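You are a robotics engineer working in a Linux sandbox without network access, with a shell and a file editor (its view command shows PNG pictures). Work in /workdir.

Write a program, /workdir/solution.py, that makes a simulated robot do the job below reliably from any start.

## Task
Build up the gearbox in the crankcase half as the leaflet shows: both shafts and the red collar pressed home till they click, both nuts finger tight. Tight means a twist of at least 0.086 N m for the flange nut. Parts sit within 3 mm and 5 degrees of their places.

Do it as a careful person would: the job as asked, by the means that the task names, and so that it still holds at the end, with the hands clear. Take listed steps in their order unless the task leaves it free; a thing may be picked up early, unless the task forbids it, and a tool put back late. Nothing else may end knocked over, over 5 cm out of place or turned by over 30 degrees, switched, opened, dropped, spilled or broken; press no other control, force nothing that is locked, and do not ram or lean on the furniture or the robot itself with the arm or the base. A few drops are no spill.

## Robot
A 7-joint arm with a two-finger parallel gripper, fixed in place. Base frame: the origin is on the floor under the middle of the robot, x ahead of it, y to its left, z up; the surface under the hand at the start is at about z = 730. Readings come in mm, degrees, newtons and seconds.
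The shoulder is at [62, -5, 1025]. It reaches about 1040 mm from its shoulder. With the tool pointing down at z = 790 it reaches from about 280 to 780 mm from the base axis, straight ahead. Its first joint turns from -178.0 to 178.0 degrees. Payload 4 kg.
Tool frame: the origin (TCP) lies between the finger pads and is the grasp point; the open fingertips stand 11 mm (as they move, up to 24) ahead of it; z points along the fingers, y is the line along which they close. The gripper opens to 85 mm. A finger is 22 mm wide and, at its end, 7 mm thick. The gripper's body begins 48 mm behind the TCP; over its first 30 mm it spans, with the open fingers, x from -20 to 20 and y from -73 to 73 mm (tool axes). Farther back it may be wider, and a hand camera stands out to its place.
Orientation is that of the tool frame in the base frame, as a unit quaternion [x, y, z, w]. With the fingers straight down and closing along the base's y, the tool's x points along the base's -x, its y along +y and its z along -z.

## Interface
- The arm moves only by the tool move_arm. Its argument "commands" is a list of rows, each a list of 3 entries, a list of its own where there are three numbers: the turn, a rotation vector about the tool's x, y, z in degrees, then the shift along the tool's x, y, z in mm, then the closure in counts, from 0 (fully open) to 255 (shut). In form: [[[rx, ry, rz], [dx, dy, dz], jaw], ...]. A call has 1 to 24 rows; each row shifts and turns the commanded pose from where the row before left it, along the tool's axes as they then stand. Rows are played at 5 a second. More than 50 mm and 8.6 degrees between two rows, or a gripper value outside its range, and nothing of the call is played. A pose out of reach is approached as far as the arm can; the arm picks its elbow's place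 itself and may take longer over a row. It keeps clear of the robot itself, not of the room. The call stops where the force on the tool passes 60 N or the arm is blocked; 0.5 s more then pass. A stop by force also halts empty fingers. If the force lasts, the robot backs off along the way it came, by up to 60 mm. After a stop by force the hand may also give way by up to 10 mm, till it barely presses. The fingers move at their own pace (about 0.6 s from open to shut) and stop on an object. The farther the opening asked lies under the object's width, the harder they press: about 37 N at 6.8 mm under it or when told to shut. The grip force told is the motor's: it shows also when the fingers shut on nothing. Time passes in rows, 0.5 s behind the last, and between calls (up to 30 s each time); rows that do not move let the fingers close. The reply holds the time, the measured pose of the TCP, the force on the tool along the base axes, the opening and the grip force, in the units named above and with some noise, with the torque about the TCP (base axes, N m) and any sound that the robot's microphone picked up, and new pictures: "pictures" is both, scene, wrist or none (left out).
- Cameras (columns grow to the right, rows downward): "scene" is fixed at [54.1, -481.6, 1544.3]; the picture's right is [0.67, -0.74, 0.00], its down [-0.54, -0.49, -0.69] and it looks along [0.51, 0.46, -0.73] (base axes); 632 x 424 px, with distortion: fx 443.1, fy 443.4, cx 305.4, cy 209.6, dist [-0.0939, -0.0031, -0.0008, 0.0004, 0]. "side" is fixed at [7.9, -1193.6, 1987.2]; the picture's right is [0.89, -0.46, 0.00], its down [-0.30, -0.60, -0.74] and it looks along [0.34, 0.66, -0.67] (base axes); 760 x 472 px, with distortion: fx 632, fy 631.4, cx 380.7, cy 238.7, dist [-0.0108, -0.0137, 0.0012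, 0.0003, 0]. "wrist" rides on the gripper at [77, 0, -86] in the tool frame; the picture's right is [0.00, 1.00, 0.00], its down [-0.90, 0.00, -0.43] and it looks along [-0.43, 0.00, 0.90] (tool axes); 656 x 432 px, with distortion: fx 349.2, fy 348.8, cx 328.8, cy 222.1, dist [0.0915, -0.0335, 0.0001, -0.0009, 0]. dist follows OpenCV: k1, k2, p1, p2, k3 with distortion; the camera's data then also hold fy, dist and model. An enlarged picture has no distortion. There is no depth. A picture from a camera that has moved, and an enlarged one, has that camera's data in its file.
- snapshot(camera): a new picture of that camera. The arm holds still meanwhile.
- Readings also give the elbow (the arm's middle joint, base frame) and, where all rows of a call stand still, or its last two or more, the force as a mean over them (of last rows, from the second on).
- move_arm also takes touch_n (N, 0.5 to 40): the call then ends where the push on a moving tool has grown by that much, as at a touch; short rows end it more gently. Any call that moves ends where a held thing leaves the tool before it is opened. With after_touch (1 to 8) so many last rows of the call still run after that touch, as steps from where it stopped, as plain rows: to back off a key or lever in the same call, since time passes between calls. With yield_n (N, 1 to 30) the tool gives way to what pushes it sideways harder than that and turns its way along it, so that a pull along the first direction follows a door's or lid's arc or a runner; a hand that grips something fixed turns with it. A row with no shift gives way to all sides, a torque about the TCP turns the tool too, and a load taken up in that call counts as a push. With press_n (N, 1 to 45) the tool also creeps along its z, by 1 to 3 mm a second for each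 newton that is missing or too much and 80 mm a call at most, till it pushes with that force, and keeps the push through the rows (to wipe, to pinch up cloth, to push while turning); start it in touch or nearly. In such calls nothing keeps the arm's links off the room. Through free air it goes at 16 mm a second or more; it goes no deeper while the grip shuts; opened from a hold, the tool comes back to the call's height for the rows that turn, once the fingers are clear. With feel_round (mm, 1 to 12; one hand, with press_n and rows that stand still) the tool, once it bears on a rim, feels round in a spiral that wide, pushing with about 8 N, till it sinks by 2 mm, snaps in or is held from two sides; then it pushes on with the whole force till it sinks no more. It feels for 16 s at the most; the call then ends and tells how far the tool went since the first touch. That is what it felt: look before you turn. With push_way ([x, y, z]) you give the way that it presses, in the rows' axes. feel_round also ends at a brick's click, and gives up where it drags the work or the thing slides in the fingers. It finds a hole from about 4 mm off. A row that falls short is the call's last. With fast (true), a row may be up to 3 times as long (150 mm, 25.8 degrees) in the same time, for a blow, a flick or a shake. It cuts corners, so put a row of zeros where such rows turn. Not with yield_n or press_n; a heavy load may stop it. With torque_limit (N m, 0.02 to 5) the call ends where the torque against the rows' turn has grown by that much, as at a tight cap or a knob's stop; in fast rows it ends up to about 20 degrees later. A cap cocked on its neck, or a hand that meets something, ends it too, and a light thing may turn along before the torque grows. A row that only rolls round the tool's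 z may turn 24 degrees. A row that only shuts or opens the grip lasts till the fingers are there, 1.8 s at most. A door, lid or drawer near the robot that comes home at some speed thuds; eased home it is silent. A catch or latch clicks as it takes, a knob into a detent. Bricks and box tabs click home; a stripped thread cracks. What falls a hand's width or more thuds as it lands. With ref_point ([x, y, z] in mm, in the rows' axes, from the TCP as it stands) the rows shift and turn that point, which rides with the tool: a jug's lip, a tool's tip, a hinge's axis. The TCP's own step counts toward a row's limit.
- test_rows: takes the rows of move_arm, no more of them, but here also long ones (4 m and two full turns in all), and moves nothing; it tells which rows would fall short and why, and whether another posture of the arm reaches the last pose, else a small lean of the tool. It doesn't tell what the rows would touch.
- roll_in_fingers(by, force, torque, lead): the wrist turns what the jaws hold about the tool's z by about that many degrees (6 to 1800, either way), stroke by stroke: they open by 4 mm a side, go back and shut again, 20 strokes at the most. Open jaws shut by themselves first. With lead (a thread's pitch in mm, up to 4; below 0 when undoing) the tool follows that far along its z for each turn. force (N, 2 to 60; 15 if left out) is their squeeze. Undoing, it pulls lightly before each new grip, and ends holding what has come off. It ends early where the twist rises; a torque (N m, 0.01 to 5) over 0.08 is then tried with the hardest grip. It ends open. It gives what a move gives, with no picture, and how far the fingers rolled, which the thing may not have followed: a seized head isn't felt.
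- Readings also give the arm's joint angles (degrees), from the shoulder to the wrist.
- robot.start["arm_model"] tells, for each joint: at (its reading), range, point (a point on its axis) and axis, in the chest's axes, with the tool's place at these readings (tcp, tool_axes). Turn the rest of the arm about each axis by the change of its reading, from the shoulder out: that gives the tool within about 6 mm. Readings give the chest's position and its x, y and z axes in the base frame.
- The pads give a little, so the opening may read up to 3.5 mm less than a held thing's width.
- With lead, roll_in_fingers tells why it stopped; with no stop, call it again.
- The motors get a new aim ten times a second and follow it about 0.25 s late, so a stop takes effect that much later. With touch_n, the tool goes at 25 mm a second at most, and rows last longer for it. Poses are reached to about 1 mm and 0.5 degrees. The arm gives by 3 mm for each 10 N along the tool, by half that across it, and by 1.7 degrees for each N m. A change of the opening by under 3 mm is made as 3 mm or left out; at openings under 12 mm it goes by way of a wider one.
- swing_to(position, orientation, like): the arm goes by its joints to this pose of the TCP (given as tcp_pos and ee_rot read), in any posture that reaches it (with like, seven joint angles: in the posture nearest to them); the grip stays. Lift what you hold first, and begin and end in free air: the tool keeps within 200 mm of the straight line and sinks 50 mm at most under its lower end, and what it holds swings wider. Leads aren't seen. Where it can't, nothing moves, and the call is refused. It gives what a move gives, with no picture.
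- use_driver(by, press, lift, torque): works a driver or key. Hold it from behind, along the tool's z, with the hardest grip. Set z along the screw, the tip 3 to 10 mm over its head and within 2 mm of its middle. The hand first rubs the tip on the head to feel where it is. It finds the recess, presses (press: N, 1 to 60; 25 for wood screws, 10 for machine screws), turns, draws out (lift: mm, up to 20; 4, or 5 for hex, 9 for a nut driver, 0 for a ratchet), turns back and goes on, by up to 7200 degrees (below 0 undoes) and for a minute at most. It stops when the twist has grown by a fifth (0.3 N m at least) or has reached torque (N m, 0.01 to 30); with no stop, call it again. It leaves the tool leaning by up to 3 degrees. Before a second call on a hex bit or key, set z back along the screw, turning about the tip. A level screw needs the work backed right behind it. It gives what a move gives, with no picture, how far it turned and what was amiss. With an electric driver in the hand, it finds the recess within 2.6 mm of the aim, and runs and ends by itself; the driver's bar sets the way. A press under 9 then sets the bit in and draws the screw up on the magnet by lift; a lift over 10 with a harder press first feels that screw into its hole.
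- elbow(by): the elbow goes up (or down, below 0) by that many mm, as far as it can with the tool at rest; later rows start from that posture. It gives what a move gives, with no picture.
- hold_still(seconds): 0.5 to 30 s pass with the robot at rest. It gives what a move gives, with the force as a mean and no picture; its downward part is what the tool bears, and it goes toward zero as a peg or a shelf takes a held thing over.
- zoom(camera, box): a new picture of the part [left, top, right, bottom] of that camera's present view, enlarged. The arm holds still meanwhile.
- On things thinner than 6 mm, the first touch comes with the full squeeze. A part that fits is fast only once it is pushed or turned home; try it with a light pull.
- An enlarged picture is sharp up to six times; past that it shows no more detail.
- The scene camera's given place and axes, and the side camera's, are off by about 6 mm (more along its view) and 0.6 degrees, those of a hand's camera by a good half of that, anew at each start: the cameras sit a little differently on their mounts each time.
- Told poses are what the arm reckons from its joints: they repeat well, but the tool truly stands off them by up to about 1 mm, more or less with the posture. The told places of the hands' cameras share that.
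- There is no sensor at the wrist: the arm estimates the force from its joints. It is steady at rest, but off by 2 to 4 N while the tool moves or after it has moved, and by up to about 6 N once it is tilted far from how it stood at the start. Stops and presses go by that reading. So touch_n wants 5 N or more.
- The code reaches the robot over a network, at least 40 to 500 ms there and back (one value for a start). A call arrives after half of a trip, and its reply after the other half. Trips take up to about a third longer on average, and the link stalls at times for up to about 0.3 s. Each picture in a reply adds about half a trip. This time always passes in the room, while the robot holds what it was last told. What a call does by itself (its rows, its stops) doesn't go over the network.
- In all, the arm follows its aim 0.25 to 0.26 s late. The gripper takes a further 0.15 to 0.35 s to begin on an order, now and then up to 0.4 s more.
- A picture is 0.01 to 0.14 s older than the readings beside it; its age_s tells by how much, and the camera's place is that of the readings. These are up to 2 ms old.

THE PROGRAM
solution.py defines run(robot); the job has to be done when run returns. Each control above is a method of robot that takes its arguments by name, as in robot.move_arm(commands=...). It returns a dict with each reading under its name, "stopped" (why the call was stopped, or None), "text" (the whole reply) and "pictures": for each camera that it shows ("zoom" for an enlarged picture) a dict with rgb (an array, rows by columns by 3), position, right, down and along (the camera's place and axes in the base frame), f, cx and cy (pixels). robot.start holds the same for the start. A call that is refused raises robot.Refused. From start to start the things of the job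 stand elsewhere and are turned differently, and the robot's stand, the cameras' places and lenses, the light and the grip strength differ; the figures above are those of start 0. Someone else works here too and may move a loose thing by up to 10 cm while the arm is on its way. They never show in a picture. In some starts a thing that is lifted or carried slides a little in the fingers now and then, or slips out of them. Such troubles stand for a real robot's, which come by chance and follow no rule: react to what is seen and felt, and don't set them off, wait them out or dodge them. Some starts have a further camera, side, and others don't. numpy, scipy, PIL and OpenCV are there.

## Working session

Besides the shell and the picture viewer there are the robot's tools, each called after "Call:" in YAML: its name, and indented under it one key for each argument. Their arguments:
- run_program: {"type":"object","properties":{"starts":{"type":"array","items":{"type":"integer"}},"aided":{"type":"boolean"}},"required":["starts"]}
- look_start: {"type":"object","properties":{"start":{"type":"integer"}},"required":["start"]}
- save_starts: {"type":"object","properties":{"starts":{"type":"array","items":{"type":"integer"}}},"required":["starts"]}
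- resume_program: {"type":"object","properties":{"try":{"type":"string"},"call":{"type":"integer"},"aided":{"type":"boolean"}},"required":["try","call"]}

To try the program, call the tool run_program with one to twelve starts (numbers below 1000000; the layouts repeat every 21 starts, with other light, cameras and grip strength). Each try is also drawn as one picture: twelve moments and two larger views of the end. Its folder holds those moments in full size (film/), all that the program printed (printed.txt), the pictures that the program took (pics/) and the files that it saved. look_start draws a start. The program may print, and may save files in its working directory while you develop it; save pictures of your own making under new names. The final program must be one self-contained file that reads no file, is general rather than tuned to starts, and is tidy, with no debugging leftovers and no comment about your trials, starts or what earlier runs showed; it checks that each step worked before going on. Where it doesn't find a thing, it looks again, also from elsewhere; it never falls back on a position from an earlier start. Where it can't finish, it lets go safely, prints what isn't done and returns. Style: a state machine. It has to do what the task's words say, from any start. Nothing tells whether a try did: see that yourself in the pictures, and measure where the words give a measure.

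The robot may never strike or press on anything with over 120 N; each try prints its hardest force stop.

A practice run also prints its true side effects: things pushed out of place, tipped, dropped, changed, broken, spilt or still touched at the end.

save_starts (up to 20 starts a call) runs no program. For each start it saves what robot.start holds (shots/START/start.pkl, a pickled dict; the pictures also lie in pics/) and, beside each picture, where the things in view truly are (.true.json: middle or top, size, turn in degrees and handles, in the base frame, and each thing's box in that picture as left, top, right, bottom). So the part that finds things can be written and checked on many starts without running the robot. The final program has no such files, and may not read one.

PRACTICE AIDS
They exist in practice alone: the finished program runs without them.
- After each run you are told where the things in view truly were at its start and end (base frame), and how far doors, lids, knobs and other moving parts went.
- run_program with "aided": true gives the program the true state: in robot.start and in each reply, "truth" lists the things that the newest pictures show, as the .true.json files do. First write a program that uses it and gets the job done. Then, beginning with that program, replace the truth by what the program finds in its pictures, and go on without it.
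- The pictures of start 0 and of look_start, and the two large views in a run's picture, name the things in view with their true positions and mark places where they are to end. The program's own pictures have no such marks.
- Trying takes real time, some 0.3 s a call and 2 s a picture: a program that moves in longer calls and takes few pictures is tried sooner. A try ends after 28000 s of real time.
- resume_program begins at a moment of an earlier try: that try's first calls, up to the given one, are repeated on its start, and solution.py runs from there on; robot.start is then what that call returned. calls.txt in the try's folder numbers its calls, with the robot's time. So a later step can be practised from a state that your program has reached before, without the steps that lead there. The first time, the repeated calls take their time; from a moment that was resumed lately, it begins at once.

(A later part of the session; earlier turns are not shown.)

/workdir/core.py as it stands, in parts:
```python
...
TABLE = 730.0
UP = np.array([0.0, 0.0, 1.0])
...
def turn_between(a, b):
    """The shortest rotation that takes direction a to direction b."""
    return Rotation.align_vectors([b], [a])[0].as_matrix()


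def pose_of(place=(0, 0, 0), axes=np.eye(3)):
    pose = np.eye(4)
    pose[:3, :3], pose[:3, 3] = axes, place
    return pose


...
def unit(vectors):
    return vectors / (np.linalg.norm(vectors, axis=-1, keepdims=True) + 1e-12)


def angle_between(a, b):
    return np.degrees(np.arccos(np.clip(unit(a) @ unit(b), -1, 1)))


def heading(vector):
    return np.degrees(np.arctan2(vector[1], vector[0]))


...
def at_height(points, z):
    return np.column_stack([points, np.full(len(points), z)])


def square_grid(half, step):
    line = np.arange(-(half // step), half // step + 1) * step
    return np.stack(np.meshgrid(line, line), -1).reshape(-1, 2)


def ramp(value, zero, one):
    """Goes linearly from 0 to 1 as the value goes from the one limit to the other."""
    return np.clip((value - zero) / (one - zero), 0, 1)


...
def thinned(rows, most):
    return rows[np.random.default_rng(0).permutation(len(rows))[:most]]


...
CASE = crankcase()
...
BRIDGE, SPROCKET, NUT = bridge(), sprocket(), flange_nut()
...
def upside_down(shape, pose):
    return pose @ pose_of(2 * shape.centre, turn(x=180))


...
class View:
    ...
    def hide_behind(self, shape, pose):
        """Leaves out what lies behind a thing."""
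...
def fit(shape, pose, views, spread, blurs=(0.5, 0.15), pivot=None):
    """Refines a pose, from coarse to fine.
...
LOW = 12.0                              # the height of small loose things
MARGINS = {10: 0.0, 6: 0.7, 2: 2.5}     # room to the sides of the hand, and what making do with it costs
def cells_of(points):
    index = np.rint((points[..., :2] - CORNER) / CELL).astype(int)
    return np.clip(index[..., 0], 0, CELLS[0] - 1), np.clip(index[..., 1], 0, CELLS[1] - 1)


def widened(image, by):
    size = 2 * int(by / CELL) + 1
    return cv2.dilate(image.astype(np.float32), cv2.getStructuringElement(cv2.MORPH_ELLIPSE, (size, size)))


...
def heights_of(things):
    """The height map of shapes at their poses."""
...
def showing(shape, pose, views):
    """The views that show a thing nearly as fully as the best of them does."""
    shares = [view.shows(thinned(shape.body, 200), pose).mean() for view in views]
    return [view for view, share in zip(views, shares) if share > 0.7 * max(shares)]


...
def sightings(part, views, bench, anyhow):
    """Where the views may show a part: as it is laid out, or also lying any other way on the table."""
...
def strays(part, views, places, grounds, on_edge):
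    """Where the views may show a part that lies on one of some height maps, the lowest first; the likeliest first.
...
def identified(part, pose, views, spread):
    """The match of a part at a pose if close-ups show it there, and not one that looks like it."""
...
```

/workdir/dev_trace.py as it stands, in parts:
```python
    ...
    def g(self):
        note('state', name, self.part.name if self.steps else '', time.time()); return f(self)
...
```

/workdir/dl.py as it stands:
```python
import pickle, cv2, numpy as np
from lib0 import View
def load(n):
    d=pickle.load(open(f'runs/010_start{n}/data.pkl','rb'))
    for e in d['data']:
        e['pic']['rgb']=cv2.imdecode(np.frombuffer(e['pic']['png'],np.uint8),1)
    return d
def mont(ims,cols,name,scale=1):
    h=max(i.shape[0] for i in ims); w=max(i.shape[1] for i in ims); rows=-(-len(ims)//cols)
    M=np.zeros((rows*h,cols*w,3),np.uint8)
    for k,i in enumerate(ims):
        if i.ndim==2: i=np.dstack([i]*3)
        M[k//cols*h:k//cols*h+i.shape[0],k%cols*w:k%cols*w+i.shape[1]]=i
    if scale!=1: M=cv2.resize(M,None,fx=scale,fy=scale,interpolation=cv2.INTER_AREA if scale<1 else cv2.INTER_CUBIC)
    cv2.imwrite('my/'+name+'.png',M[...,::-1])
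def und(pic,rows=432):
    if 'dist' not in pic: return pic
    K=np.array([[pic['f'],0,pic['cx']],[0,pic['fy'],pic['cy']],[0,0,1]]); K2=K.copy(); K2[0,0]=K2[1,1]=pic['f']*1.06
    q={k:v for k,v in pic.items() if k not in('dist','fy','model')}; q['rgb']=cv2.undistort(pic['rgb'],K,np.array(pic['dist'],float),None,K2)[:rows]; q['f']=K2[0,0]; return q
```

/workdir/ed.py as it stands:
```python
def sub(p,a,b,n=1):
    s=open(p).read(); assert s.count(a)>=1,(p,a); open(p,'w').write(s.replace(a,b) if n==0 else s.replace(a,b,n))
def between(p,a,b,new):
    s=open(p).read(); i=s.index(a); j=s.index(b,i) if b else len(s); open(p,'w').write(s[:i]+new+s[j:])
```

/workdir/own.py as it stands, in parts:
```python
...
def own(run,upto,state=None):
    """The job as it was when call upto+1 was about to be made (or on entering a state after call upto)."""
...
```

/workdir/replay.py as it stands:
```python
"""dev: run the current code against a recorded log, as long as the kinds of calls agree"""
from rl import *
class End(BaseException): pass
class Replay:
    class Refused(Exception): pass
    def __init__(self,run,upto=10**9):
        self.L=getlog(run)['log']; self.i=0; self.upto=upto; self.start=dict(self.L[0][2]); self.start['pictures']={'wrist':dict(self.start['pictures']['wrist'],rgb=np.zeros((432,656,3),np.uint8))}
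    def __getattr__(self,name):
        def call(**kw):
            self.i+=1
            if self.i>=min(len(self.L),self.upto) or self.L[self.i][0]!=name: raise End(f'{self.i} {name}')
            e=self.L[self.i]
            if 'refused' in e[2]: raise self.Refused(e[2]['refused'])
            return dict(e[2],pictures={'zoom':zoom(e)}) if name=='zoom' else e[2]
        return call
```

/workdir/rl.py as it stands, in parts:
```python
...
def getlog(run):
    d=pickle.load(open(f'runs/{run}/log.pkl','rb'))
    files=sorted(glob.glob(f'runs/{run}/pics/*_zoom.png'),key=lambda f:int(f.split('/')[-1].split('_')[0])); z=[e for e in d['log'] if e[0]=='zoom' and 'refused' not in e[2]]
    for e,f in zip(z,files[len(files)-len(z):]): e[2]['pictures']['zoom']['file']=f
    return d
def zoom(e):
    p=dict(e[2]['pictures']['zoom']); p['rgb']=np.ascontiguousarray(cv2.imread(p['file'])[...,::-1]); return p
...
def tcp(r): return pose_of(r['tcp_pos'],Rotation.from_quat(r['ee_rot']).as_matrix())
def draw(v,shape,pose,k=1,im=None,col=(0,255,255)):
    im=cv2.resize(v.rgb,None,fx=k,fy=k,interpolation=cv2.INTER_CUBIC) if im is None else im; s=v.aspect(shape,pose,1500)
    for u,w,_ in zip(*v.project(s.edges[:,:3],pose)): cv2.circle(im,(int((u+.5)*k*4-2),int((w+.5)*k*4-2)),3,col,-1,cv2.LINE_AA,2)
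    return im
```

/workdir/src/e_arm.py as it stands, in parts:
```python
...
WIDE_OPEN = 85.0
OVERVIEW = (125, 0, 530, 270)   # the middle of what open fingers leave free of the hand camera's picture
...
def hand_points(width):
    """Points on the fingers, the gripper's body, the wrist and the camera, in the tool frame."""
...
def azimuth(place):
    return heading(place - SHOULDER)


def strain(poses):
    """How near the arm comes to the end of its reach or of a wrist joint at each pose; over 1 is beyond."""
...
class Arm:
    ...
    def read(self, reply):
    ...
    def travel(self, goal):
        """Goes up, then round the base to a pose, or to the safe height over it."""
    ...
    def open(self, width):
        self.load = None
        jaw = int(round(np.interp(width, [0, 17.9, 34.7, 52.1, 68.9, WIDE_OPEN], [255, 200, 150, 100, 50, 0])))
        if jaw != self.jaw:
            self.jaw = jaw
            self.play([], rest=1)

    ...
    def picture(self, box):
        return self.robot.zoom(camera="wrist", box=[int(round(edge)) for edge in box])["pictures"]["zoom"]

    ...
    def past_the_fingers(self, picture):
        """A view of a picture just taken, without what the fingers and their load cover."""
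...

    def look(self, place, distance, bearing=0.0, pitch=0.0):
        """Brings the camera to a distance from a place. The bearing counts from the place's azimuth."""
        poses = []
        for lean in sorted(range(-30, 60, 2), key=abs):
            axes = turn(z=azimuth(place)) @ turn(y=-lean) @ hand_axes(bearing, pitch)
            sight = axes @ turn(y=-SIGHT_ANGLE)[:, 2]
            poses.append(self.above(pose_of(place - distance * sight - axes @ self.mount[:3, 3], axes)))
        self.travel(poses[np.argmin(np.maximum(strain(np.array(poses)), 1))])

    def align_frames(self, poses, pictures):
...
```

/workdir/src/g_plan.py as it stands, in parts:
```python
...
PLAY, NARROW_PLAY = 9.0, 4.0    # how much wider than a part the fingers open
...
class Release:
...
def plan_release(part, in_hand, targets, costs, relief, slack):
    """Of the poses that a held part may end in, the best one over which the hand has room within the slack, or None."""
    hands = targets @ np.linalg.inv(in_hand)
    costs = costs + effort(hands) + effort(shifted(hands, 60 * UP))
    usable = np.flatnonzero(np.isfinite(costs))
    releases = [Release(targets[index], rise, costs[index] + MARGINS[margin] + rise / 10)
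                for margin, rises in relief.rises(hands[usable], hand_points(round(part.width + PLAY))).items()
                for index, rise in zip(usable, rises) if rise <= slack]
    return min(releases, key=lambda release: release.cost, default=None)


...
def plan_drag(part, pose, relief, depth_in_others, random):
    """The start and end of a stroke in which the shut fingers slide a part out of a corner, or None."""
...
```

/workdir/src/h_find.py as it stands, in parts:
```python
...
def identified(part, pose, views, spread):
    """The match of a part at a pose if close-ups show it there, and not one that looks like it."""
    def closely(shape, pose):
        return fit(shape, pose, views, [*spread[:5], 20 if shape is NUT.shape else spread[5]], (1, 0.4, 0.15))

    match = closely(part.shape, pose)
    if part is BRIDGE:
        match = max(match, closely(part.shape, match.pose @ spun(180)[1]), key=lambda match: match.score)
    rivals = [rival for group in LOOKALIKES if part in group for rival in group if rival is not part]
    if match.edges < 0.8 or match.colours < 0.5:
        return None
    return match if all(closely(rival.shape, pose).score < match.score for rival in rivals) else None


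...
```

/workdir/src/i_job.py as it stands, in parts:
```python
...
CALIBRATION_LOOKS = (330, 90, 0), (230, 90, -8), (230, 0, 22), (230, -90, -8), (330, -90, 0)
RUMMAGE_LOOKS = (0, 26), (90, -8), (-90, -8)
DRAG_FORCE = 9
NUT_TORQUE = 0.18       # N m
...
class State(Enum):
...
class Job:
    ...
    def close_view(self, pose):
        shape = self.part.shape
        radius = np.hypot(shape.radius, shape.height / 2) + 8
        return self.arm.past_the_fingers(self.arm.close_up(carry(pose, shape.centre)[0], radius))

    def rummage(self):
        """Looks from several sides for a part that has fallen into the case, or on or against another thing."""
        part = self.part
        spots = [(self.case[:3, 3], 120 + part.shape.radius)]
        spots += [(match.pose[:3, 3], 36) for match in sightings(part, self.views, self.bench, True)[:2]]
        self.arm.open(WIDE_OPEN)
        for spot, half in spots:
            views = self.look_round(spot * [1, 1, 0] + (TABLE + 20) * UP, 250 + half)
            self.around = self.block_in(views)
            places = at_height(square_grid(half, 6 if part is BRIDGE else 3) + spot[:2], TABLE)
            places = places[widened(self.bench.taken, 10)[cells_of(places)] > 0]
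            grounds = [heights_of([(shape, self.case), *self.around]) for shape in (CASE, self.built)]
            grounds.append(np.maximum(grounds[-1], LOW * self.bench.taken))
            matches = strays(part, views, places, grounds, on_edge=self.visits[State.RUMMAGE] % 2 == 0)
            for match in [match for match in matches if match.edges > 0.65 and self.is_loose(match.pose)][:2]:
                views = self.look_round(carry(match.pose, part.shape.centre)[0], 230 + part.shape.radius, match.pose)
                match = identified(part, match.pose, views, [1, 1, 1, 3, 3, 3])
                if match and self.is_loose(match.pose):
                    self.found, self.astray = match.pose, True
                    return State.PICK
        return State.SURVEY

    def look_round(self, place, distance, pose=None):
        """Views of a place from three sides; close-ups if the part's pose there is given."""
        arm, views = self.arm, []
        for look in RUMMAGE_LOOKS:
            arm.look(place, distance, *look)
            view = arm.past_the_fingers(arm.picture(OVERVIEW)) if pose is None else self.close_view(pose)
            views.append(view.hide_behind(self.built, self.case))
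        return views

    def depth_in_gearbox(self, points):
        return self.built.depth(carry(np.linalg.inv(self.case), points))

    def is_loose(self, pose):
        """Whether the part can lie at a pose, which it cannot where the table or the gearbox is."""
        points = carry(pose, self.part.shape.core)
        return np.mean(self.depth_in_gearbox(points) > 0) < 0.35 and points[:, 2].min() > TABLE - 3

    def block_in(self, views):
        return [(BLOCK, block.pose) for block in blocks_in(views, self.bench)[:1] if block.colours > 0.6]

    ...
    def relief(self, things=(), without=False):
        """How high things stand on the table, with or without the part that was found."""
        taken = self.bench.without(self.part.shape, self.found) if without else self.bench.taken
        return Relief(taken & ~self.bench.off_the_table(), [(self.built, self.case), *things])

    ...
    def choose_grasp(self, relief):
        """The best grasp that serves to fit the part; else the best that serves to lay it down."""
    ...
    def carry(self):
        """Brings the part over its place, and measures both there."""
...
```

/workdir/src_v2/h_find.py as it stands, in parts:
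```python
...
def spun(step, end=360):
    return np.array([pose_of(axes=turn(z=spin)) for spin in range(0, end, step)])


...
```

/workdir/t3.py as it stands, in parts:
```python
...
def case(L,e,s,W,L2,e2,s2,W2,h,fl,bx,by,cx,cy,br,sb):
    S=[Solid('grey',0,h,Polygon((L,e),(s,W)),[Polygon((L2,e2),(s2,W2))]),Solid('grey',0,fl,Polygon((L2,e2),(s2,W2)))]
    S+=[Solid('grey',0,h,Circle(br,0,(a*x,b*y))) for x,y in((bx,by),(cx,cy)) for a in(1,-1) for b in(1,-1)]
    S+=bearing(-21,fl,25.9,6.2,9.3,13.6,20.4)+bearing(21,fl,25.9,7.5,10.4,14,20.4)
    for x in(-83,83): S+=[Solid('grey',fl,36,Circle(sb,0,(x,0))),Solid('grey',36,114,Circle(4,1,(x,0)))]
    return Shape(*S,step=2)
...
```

```bash
cd /workdir && cat > t44.py <<'E'
from rl import *
ims=[]
d=getlog('019_start16'); L=d['log']
for i in (148,150,151,159,169,170): ims.append(zoom(L[i])['rgb'])
for i in (147,149,152,153,158,161,168,171,172,173,174): print(i,tcp(L[i][2])[:3].round(2).tolist())
mont(ims,2,'a')
for n in d['notes']:
    if n[0] in (151,170) and n[1]=='fit': print(n[0],n[2:5],n[6][:3,2:].T.round(2).tolist())
E
python3 t44.py
```

```text
147 [[0.67, 0.74, 0.0, 511.4], [0.74, -0.67, -0.0, 498.1], [0.0, 0.0, -1.0, 954.7]]
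149 [[-0.02, 1.0, -0.03, 588.3], [0.48, 0.04, 0.88, -33.3], [0.88, -0.0, -0.48, 955.0]]
152 [[-0.02, 1.0, -0.03, 588.0], [0.48, 0.03, 0.88, -32.1], [0.88, -0.0, -0.48, 863.2]]
153 [[-0.02, 1.0, -0.03, 588.0], [0.48, 0.03, 0.88, -32.1], [0.88, -0.0, -0.48, 861.7]]
158 [[-0.02, 1.0, -0.03, 587.2], [0.48, 0.04, 0.88, -33.6], [0.88, -0.0, -0.48, 955.0]]
161 [[-0.02, 1.0, -0.03, 587.6], [0.48, 0.04, 0.88, -32.5], [0.88, -0.0, -0.48, 857.0]]
168 [[0.03, -1.0, 0.05, 584.1], [-0.47, -0.05, -0.88, 11.0], [0.88, 0.0, -0.47, 957.8]]
171 [[0.02, -1.0, 0.05, 585.6], [-0.47, -0.05, -0.88, 10.3], [0.88, -0.0, -0.47, 837.9]]
172 [[0.02, -1.0, 0.05, 585.6], [-0.47, -0.05, -0.88, 10.4], [0.88, -0.01, -0.47, 838.3]]
173 [[0.03, -1.0, 0.05, 585.8], [-0.48, -0.05, -0.88, 10.4], [0.88, -0.0, -0.48, 829.8]]
174 [[0.03, -1.0, 0.05, 586.2], [-0.48, -0.05, -0.88, 10.9], [0.88, 0.0, -0.48, 823.7]]
151 ('bright shaft', 0.8780366778373718, 0.8854426619132502) [[0.0, 0.0, 1.0], [587.1, -12.53, 878.62]]
151 ('bright shaft', 1.1085106134414673, 0.8869875222816399) [[0.0, 0.0, 1.0], [587.12, -12.55, 878.52]]
151 ('bright shaft', 0.8815150260925293, 0.8841948900772431) [[0.0, 0.0, 1.0], [587.1, -12.58, 878.76]]
151 ('bright shaft', 1.1228326559066772, 0.8269162210338681) [[-0.03, 0.88, 0.47], [589.94, -76.68, 911.48]]
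151 ('bright shaft', 0.7492879629135132, 0.7425430778371954) [[-0.03, 0.9, 0.44], [590.25, -77.46, 913.27]]
151 ('bright shaft', 1.073840618133545, 0.7549613784907901) [[-0.03, 0.82, 0.57], [589.71, -71.46, 903.75]]
151 ('bright shaft', 0.6553107500076294, 0.766131907308378) [[-0.03, 0.83, 0.55], [589.96, -71.81, 903.77]]
151 ('bright shaft', 0.9725983142852783, 0.8193701723113488) [[-0.02, 0.57, 0.82], [588.73, -54.27, 886.08]]
151 ('bright shaft', 0.6389679312705994, 0.7998217468805705) [[-0.02, 0.57, 0.82], [588.53, -54.0, 885.7]]
151 ('bright shaft', 1.0321669578552246, 0.7333333333333333) [[-0.02, 0.49, 0.87], [588.54, -49.04, 883.84]]
151 ('bright shaft', 0.669913113117218, 0.7103386809269162) [[-0.02, 0.48, 0.88], [588.69, -48.24, 883.27]]
151 ('bright shaft', 0.8880903720855713, 0.8132501485442661) [[-0.01, 0.39, 0.92], [588.48, -42.43, 881.87]]
151 ('bright shaft', 0.6233952045440674, 0.7466428995840761) [[-0.01, 0.39, 0.92], [588.5, -42.39, 881.46]]
151 ('bright shaft', 0.8550874590873718, 0.7919786096256685) [[-0.01, 0.31, 0.95], [588.21, -38.17, 882.63]]
151 ('bright shaft', 0.6214894652366638, 0.8183006535947712) [[-0.01, 0.29, 0.96], [588.1, -36.28, 881.73]]
151 ('bright shaft', 0.8762593865394592, 0.7632798573975044) [[-0.01, 0.28, 0.96], [588.1, -36.33, 882.5]]
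151 ('bright shaft', 0.6217185258865356, 0.8160427807486631) [[-0.01, 0.29, 0.96], [588.06, -36.38, 882.01]]
151 ('bright shaft', 0.9040709137916565, 0.8467617349970291) [[-0.0, 0.15, 0.99], [587.65, -26.25, 881.09]]
151 ('bright shaft', 0.6882634162902832, 0.8828282828282829) [[-0.0, 0.11, 0.99], [587.4, -23.43, 880.86]]
151 ('bright shaft', 1.1048927307128906, 0.8849673202614379) [[0.0, 0.0, 1.0], [587.11, -12.56, 878.79]]
151 ('bright shaft', 0.8855717778205872, 0.8837789661319073) [[0.0, 0.0, 1.0], [587.09, -12.62, 878.89]]
151 ('bright shaft', 1.0998268127441406, 0.8811051693404635) [[0.0, -0.0, 1.0], [587.09, -12.6, 879.4]]
151 ('bright shaft', 0.8889852166175842, 0.8828282828282829) [[0.0, 0.0, 1.0], [587.08, -12.66, 879.04]]
151 ('bright shaft', 0.9812539219856262, 0.6311348781937017) [[0.01, -0.29, 0.96], [585.83, 13.08, 882.77]]
151 ('bright shaft', 0.820987343788147, 0.6248960190136661) [[0.01, -0.29, 0.96], [585.91, 13.07, 882.32]]
151 ('bright shaft', 0.979232132434845, 0.6423648247177659) [[0.01, -0.3, 0.95], [585.77, 14.69, 882.05]]
151 ('bright shaft', 0.8195676803588867, 0.6339275103980987) [[0.01, -0.29, 0.96], [585.88, 13.38, 881.71]]
151 ('bright shaft', 0.9895471930503845, 0.8953654188948307) [[0.02, -0.52, 0.86], [586.06, 33.2, 888.79]]
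151 ('bright shaft', 0.6068739891052246, 0.8812240047534166) [[0.02, -0.51, 0.86], [586.23, 33.53, 887.64]]
151 ('bright shaft', 0.767356812953949, 0.7775401069518717) [[0.02, -0.61, 0.79], [587.35, 32.07, 892.89]]
151 ('bright shaft', 0.5407525897026062, 0.7725490196078432) [[0.02, -0.6, 0.8], [587.42, 31.75, 892.78]]
151 ('bright shaft', 0.7421378493309021, 0.917944147355912) [[0.03, -0.72, 0.69], [585.84, 34.11, 894.22]]
151 ('bright shaft', 0.5490058660507202, 0.9210932857991682) [[0.03, -0.72, 0.69], [585.81, 34.78, 893.7]]
151 ('bright shaft', 0.7543332576751709, 0.9243612596553773) [[0.03, -0.75, 0.66], [586.04, 32.81, 897.96]]
151 ('bright shaft', 0.5765029788017273, 0.9270944741532977) [[0.03, -0.76, 0.65], [586.3, 33.19, 897.44]]
170 ('bright shaft', 0.8975950479507446, 0.9527035056446821) [[0.0, 0.01, 1.0], [585.11, -12.32, 879.44]]
170 ('bright shaft', 0.925698459148407, 0.9455733808674985) [[0.0, 0.01, 1.0], [585.18, -12.13, 880.14]]
170 ('bright shaft', 0.888420820236206, 0.943612596553773) [[0.0, 0.01, 1.0], [585.18, -12.06, 880.46]]
170 ('bright shaft', 0.9369962811470032, 0.8409387997623292) [[0.04, -0.86, 0.5], [582.0, 52.2, 912.04]]
170 ('bright shaft', 0.7412676215171814, 0.8110516934046346) [[0.04, -0.88, 0.48], [581.96, 52.81, 912.51]]
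170 ('bright shaft', 0.8681561350822449, 0.7884135472370766) [[0.04, -0.8, 0.6], [582.18, 47.9, 906.17]]
170 ('bright shaft', 0.6797804236412048, 0.7795603089720736) [[0.04, -0.81, 0.59], [582.09, 48.28, 907.01]]
170 ('bright shaft', 0.7440113425254822, 0.7343434343434343) [[0.03, -0.63, 0.78], [583.03, 31.29, 897.83]]
170 ('bright shaft', 0.5983179807662964, 0.7386809269162211) [[0.03, -0.62, 0.78], [582.92, 31.09, 897.31]]
170 ('bright shaft', 0.796103298664093, 0.7846108140225787) [[0.03, -0.55, 0.83], [583.68, 27.4, 893.12]]
170 ('bright shaft', 0.6366674900054932, 0.6733808674985146) [[0.03, -0.56, 0.83], [584.09, 27.26, 893.14]]
170 ('bright shaft', 0.7489097714424133, 0.7798573975044564) [[0.02, -0.46, 0.89], [583.73, 20.51, 888.99]]
170 ('bright shaft', 0.5750646591186523, 0.8055852644087939) [[0.02, -0.47, 0.88], [583.6, 20.94, 888.91]]
170 ('bright shaft', 0.7880818247795105, 0.7508615567439096) [[0.02, -0.31, 0.95], [583.82, 15.14, 885.13]]
170 ('bright shaft', 0.5892160534858704, 0.8048722519310755) [[0.02, -0.32, 0.95], [583.86, 15.27, 884.9]]
170 ('bright shaft', 0.8319339752197266, 0.8377896613190731) [[0.01, -0.18, 0.98], [584.29, 2.81, 880.94]]
170 ('bright shaft', 0.6179549098014832, 0.8275698158051099) [[0.01, -0.19, 0.98], [584.36, 2.7, 880.22]]
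170 ('bright shaft', 0.8180461525917053, 0.9055258467023173) [[0.01, -0.09, 1.0], [584.72, -2.99, 881.2]]
170 ('bright shaft', 0.7134761810302734, 0.8374925727866904) [[0.01, -0.06, 1.0], [585.12, -4.71, 881.9]]
170 ('bright shaft', 0.9277091026306152, 0.9438502673796791) [[0.0, 0.01, 1.0], [585.18, -12.03, 880.61]]
170 ('bright shaft', 0.8959275484085083, 0.9373737373737374) [[0.0, 0.01, 1.0], [585.2, -11.96, 880.86]]
170 ('bright shaft', 0.9311192631721497, 0.9376114081996435) [[0.0, 0.01, 1.0], [585.19, -11.95, 880.93]]
170 ('bright shaft', 0.9026219248771667, 0.9324420677361854) [[0.0, 0.01, 1.0], [585.21, -11.89, 881.15]]
170 ('bright shaft', 0.8229582905769348, 0.6475935828877005) [[-0.01, 0.3, 0.95], [587.07, -33.9, 889.07]]
170 ('bright shaft', 0.7146485447883606, 0.6526440879382056) [[-0.01, 0.31, 0.95], [586.61, -34.3, 889.31]]
170 ('bright shaft', 0.8686735033988953, 0.9640522875816994) [[-0.02, 0.53, 0.85], [586.48, -59.57, 889.65]]
170 ('bright shaft', 0.6988245248794556, 0.9669637551990493) [[-0.02, 0.55, 0.84], [586.83, -60.82, 890.0]]
170 ('bright shaft', 0.9408184885978699, 0.9253119429590019) [[-0.02, 0.52, 0.85], [586.14, -54.9, 895.16]]
170 ('bright shaft', 0.6808441877365112, 0.8765300059417706) [[-0.02, 0.55, 0.84], [586.28, -57.15, 896.69]]
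170 ('bright shaft', 0.6973063945770264, 0.7877599524658349) [[-0.03, 0.67, 0.74], [586.43, -57.04, 896.67]]
170 ('bright shaft', 0.5740469694137573, 0.814795008912656) [[-0.03, 0.69, 0.72], [586.62, -57.28, 897.47]]
170 ('bright shaft', 0.7242040038108826, 0.9035650623885918) [[-0.03, 0.73, 0.69], [586.6, -57.55, 898.11]]
170 ('bright shaft', 0.5846095681190491, 0.8875222816399286) [[-0.03, 0.72, 0.7], [586.63, -57.19, 898.68]]
170 ('bright shaft', 0.7298876643180847, 0.9322638146167558) [[-0.03, 0.77, 0.64], [586.27, -57.73, 900.15]]
170 ('bright shaft', 0.6154437065124512, 0.9192513368983957) [[-0.03, 0.76, 0.65], [586.23, -57.1, 901.02]]
```

View /workdir/my/a.png

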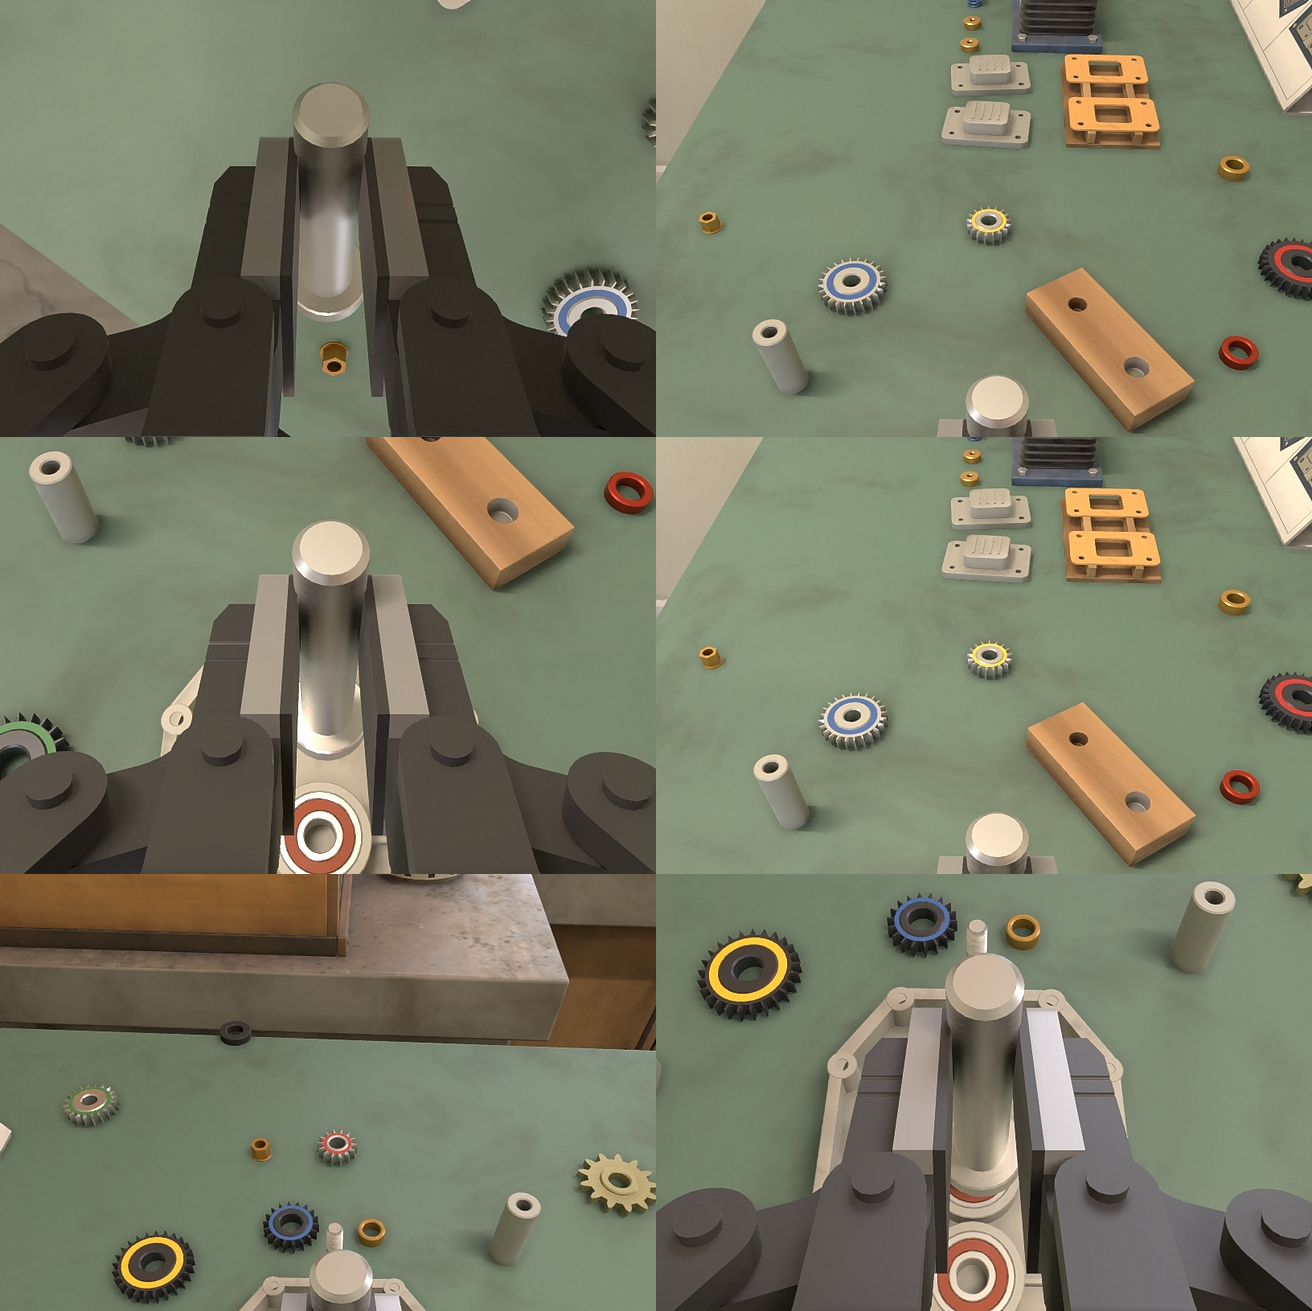

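```bash
cd /workdir && python3 - <<'E'
from ed import *
sub('src/e_arm.py','''    def look(self, place, distance, bearing=0.0, pitch=0.0):
        """Brings the camera to a distance from a place. The bearing counts from the place's azimuth."""
''','''    def looking_at(self, place, distance, bearing=0.0, pitch=0.0):
        """The pose that has the camera at a distance from a place. The bearing counts from the place's azimuth."""
''')
sub('src/e_arm.py','''        self.travel(poses[np.argmin(np.maximum(strain(np.array(poses)), 1))])
''','''        return poses[np.argmin(np.maximum(strain(np.array(poses)), 1))]

    def look(self, *sight):
        self.travel(self.looking_at(*sight))
''')
sub('src/g_plan.py','''    usable = np.flatnonzero(np.isfinite(costs))
    releases = [Release(targets[index], rise, costs[index] + MARGINS[margin] + rise / 10)
                for margin, rises in relief.rises(hands[usable], hand_points(round(part.width + PLAY))).items()
''','''    usable = np.flatnonzero(np.isfinite(costs))
    points = np.vstack([hand_points(round(part.width + play)) for play in (0, PLAY)])
    releases = [Release(targets[index], rise, costs[index] + MARGINS[margin] + rise / 10)
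                for margin, rises in relief.rises(hands[usable], points).items()
''')
sub('src/i_job.py','RUMMAGE_LOOKS = (0, 26), (90, -8), (-90, -8)\n','RUMMAGE_LOOKS = list(product((-90, -45, 0, 45, 90), (-18, -8, 12, 26, 38)))\n')
between('src/i_job.py','    def rummage(self):','    def depth_in_gearbox(','''    def rummage(self):
        """Looks from several sides for a part that has fallen into the case, or on or against another thing."""
        part, shape = self.part, self.part.shape
        spots = [(self.case[:3, 3], 120 + shape.radius)]
        spots += [(match.pose[:3, 3], 36) for match in sightings(part, self.views, self.bench, True)[:2]]
        self.arm.open(WIDE_OPEN)
        for spot, half in spots:
            places = at_height(square_grid(half, 6 if part is BRIDGE else 3) + spot[:2], TABLE)
            places = places[widened(self.bench.taken, 10)[cells_of(places)] > 0]
            views = self.look_round(spot * [1, 1, 0] + (TABLE + 20) * UP, places + 20 * UP, 250 + half)
            self.around = self.block_in(views)
            grounds = [heights_of([(thing, self.case), *self.around]) for thing in (CASE, self.built)]
            grounds.append(np.maximum(grounds[-1], LOW * self.bench.taken))
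            matches = strays(part, views, places, grounds, on_edge=self.visits[State.RUMMAGE] % 2 == 0)
            for pose in [match.pose for match in matches if match.edges > 0.65 and self.is_loose(match.pose)][:2]:
                views = self.look_round(carry(pose, shape.centre)[0], carry(pose, shape.body), 230 + shape.radius, pose)
                match = identified(part, pose, showing(shape, pose, views), [1, 1, 1, 3, 3, 3])
                if match and self.is_loose(match.pose):
                    self.found, self.astray = match.pose, True
                    return State.PICK
        return State.SURVEY

    def look_round(self, place, points, distance, pose=None):
        """Three unlike views of a place that show the most of some points; close-ups if the part's pose is given."""
        arm, views = self.arm, []
        hands = np.array([arm.looking_at(place, distance, *look) for look in RUMMAGE_LOOKS])
        sights = (hands @ arm.mount)[:, :3, 3] - place
        rays = unit(sights)[:, None, None] * np.arange(0, 120, 5)[:, None] + thinned(points, 100)[:, None]
        seen = self.depth_in_gearbox(rays.reshape(-1, 3)).reshape(rays.shape[:3]).max(axis=2) < 0
        wanted, merits = np.ones(seen.shape[1]), ramp(strain(hands), 1.1, 0.95)
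        for _ in range(3):
            best = np.argmax(merits * (1 + seen @ wanted))
            wanted[seen[best]] *= 0.5 if pose is None else 1
            merits *= ramp(angle_between(sights, sights[best]), 0, 20)
            arm.travel(hands[best])
            view = arm.past_the_fingers(arm.picture(OVERVIEW)) if pose is None else self.close_view(pose)
            views.append(view.hide_behind(self.built, self.case))
        return views

''')
E
python3 mk.py && cat > t45.py <<'E'
from rl import *
from own import own
import resource
for run,call in (('019_start7',724),('019_start13',911)):
    t=time.time(); j=own(run,call,'rummage'); print('own',time.time()-t)
    a=j.arm; L=j.robot.L; part=j.part; shape=part.shape
    zs=[i for i in range(call+1,call+14) if L[i][0]=='zoom']
    def view(i):
        k=max(k for k in range(i) if L[k][0]!='zoom'); a.read(L[k][2]); return a.past_the_fingers(zoom(L[i])).hide_behind(j.built,j.case)
    views=[view(i) for i in zs[:3]]; close=[view(i) for i in zs[3:6]]
    half=120+shape.radius; spot=j.case[:3,3]
    places = at_height(square_grid(half, 3) + spot[:2], TABLE); places = places[widened(j.bench.taken, 10)[cells_of(places)] > 0]
    grounds = [heights_of([(thing, j.case)]) for thing in (CASE, j.built)]; grounds.append(np.maximum(grounds[-1], LOW * j.bench.taken))
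    ms=strays(part,views,places,grounds,False)
    ms=[m for m in ms if m.edges>0.65 and j.is_loose(m.pose)]
    for m in ms[:3]: print(m.edges,m.colours,m.pose[:3,2:].T.round(2).tolist())
    pose=ms[0].pose
    sv=showing(shape,pose,close); m=identified(part,pose,sv,[1,1,1,3,3,3]); print(len(sv),m and (m.edges,m.colours,m.pose[:3,2:].T.round(2).tolist()))
    mont([draw(v,shape,(m or ms[0]).pose) for v in close],3,run[4:])
    # look planning
    class Stop(Exception): pass
    a.travel=lambda h: print('  look',((h@a.mount)[:3,3]-place).round(),strain(h[None]).round(2))
    a.picture=lambda box: zoom(L[zs[0]])
    t=time.time(); place=spot*[1,1,0]+(TABLE+20)*UP; j.look_round(place,places+20*UP,250+half); print(time.time()-t)
    place=carry(pose,shape.centre)[0]; print('in case',np.linalg.solve(j.case,[*place,1]).round(),heading(j.case[:3,0])); j.look_round(place,carry(pose,shape.body),230+shape.radius,pose)
    j.found=(m or ms[0]).pose; j.astray=True; j.around=[]
    t=time.time(); g=j.choose_grasp(j.relief([],without=True)); print('grasp',g and (g.cost,g.play,g.hand[:3].round(2).tolist()),time.time()-t)
    if not g:
        s=plan_drag(part,j.found,j.relief([],without=True),j.depth_in_gearbox,j.random); print('drag',s and (s[0][:3].round(2).tolist(),(s[1]-s[0])[:3,3]))
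print(resource.getrusage(0).ru_maxrss/1000)
E
ulimit -v 3000000; timeout 570 python3 t45.py
```

```text
The yellow ringed bright gear slipped from the fingers.
The green ringed dark gear slipped from the fingers.
The green ringed dark gear slipped from the fingers.
The oil seal slipped from the fingers.
end state
own 198.60376834869385
1.2659326195716858 0.9882055852644088 [[-0.12, -0.01, 0.99], [677.52, 98.86, 744.14]]
0.935848593711853 0.9826500297088532 [[0.04, 0.74, 0.67], [640.81, 113.69, 768.0]]
0.6556799411773682 0.9925133689839573 [[0.1, 0.62, 0.78], [548.25, 113.82, 774.96]]
1 (np.float64(1.0440818071365356), np.float64(0.9934640522875817), [[-0.1, -0.01, 0.99], [676.53, 97.35, 744.85]])
  look [-51. -82. 373.] [0.56]
  look [ 67. 109. 363.] [0.9]
  look [ 115. -110.  350.] [0.88]
0.23043346405029297
in case [-55.  38.  18.   1.] -176.6319221749214
  look [ -0.   2. 245.] [0.69]
  look [ 96.  15. 225.] [0.94]
  look [-64. -89. 257.] [0.76]
grasp (np.float64(5.775119663838049), 4.0, [[0.18, -0.98, 0.06, 674.21], [-0.97, -0.17, 0.15, 96.89], [-0.14, -0.08, -0.99, 772.0]]) 1.0264573097229004
The yellow ringed bright gear slipped from the fingers.
The yellow ringed bright gear slipped from the fingers.
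The yellow ringed bright gear slipped from the fingers.
The green ringed bright gear slipped from the fingers.
The blue ringed bright gear slipped from the fingers.
The oil seal slipped from the fingers.
The flange nut slipped from the fingers.
end state
own 237.86440873146057
0.8032202422618866 0.9637849079025549 [[0.93, 0.09, 0.35], [657.63, -129.67, 748.6]]
0.8106755614280701 0.7439988116458705 [[0.11, -0.61, -0.79], [663.46, -127.28, 757.17]]
0.6875739395618439 0.6002376708259061 [[0.57, -0.04, -0.82], [661.72, -133.04, 765.82]]
2 None
  look [  64. -150.  341.] [0.91]
  look [-50.  80. 366.] [0.57]
  look [-80. -50. 366.] [0.57]
0.32711195945739746
in case [-10.  52.  21.   1.] -101.19138335055018
  look [ -25. -115.  208.] [0.5]
  look [  0.   2. 238.] [0.7]
  look [ 22. 104. 255.] [0.79]
grasp (np.float64(15.664399742483752), 4.0, [[0.96, -0.1, -0.26, 661.07], [-0.13, -0.99, -0.07, -126.34], [-0.25, 0.1, -0.96, 773.2]]) 0.654632568359375
604.576
```

View /workdir/my/start13.png

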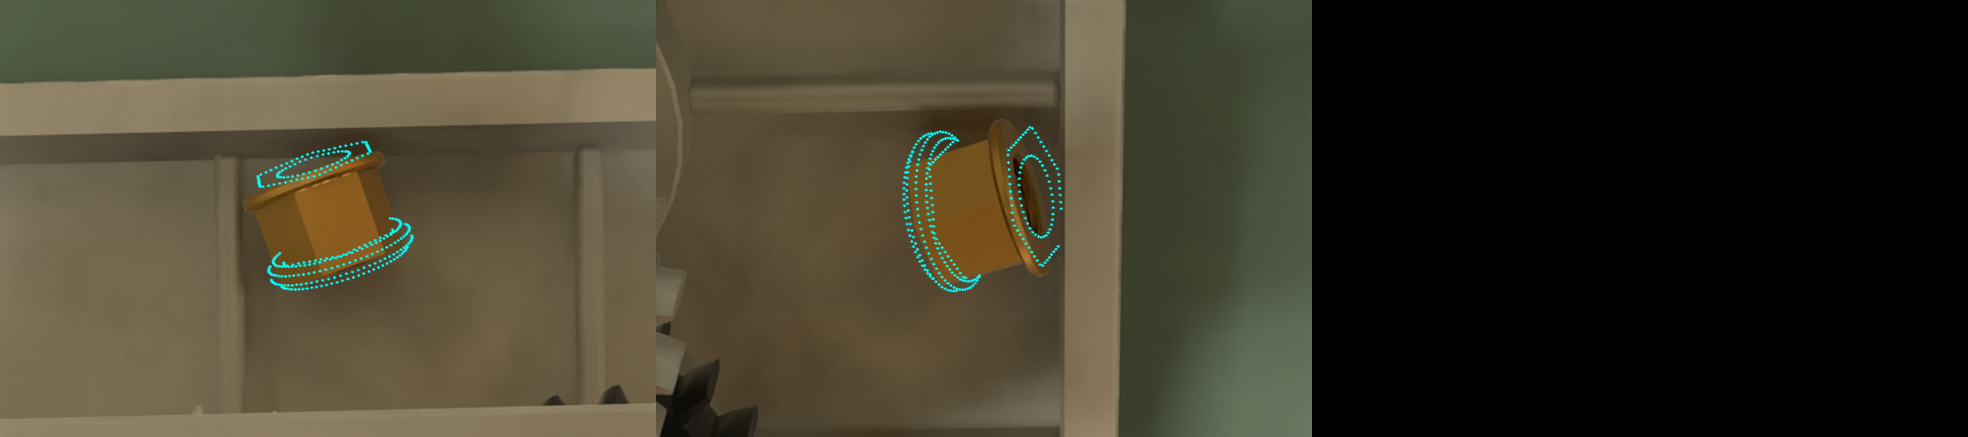

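```bash
cd /workdir && python3 - <<'E'
from ed import *
sub('src/h_find.py','''    match = closely(part.shape, pose)
    if part is BRIDGE:
        match = max(match, closely(part.shape, match.pose @ spun(180)[1]), key=lambda match: match.score)
''','''    poses = [pose]
    if part is BRIDGE:
        poses.append(pose @ spun(180)[1])
    elif part is NUT:
        poses.append(upside_down(part.shape, pose))
    match = max((closely(part.shape, pose) for pose in poses), key=lambda match: match.score)
''')
sub('src/i_job.py','showing(shape, pose, views), [1, 1, 1, 3, 3, 3])','showing(shape, pose, views), [1.5, 1.5, 1.5, 6, 6, 4])')
E
python3 mk.py; ulimit -v 3000000; timeout 570 python3 t45.py
```

```text
own 0.6570606231689453
1.2659326195716858 0.9882055852644088 [[-0.12, -0.01, 0.99], [677.52, 98.86, 744.14]]
0.935848593711853 0.9826500297088532 [[0.04, 0.74, 0.67], [640.81, 113.69, 768.0]]
0.6556799411773682 0.9925133689839573 [[0.1, 0.62, 0.78], [548.25, 113.82, 774.96]]
1 (np.float64(1.0440818071365356), np.float64(0.9934640522875817), [[-0.1, -0.01, 0.99], [676.53, 97.35, 744.85]])
  look [-51. -82. 373.] [0.56]
  look [ 67. 109. 363.] [0.9]
  look [ 115. -110.  350.] [0.88]
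0.3274576663970947
in case [-55.  38.  18.   1.] -176.6319221749214
  look [ -0.   2. 245.] [0.69]
  look [ 96.  15. 225.] [0.94]
  look [-64. -89. 257.] [0.76]
grasp (np.float64(5.775119663838049), 4.0, [[0.18, -0.98, 0.06, 674.21], [-0.97, -0.17, 0.15, 96.89], [-0.14, -0.08, -0.99, 772.0]]) 0.7522304058074951
own 0.26079368591308594
0.8032202422618866 0.9637849079025549 [[0.93, 0.09, 0.35], [657.63, -129.67, 748.6]]
0.8106755614280701 0.7439988116458705 [[0.11, -0.61, -0.79], [663.46, -127.28, 757.17]]
0.6875739395618439 0.6002376708259061 [[0.57, -0.04, -0.82], [661.72, -133.04, 765.82]]
2 None
  look [  64. -150.  341.] [0.91]
  look [-50.  80. 366.] [0.57]
  look [-80. -50. 366.] [0.57]
0.8152749538421631
in case [-10.  52.  21.   1.] -101.19138335055018
  look [ -25. -115.  208.] [0.5]
  look [  0.   2. 238.] [0.7]
  look [ 22. 104. 255.] [0.79]
grasp (np.float64(15.664399742483752), 4.0, [[0.96, -0.1, -0.26, 661.07], [-0.13, -0.99, -0.07, -126.34], [-0.25, 0.1, -0.96, 773.2]]) 0.594813346862793
327.188
```

View /workdir/my/start13.png

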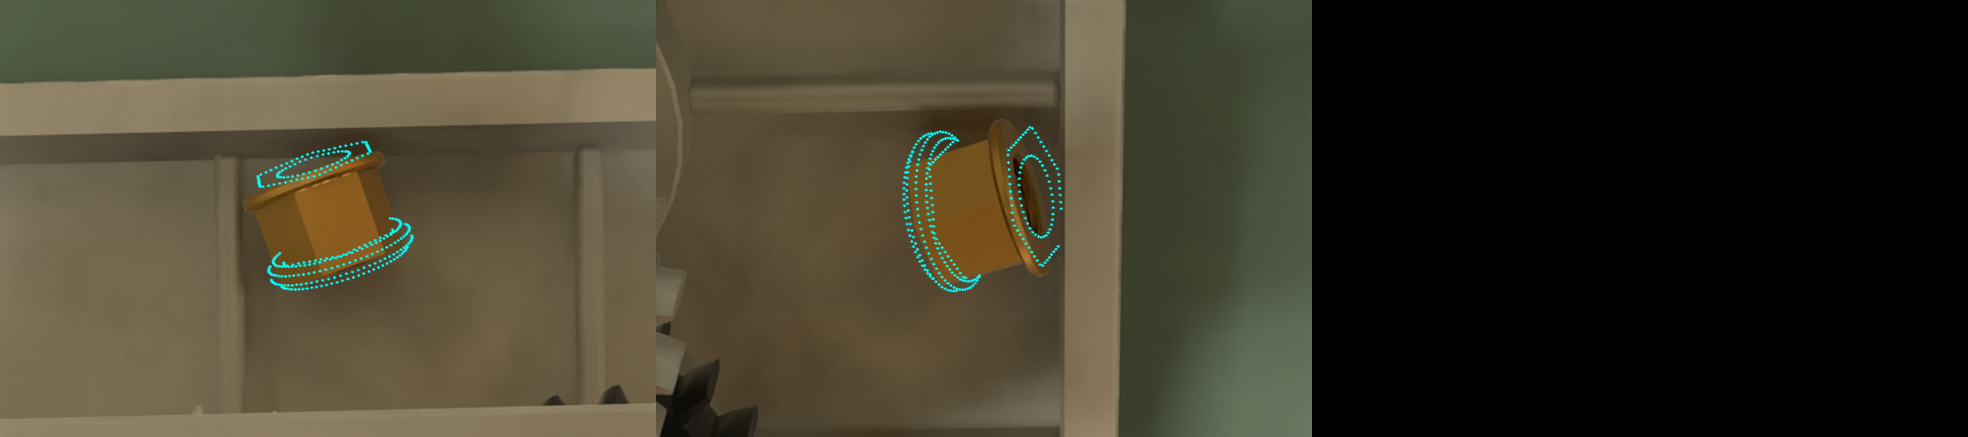

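```bash
cd /workdir && cat > t46.py <<'E'
from rl import *
from own import own
run,call='019_start13',911
j=own(run,call,'rummage'); a=j.arm; L=j.robot.L; part=j.part; shape=part.shape
zs=[i for i in range(call+1,call+18) if L[i][0]=='zoom']; print(zs)
def view(i):
    k=max(k for k in range(i) if L[k][0]!='zoom'); a.read(L[k][2]); return a.past_the_fingers(zoom(L[i])).hide_behind(j.built,j.case)
close=[view(i) for i in zs[3:6]]
pose=pose_of([657.63, -129.67, 748.6],turn_between(UP,[0.93, 0.09, 0.35]))
ims=[]
sv=showing(shape,pose,close)
for p in (pose,upside_down(shape,pose)):
    m=fit(shape,p,sv,[1.5,1.5,1.5,6,6,20],(1,0.4,0.15)); print(m.edges,m.colours,m.pose[:3,2:].T.round(2).tolist())
    ims+=[draw(v,shape,m.pose) for v in sv]
mont(ims,2,'a')
E
python3 t46.py
```

```text
[913, 915, 918, 920, 922, 925, 927]
0.4702823758125305 0.9545850663497722 [[0.88, 0.06, 0.48], [659.14, -128.94, 748.81]]
0.7982728878657023 1.0 [[-0.98, -0.13, -0.13], [668.77, -128.29, 751.33]]
```

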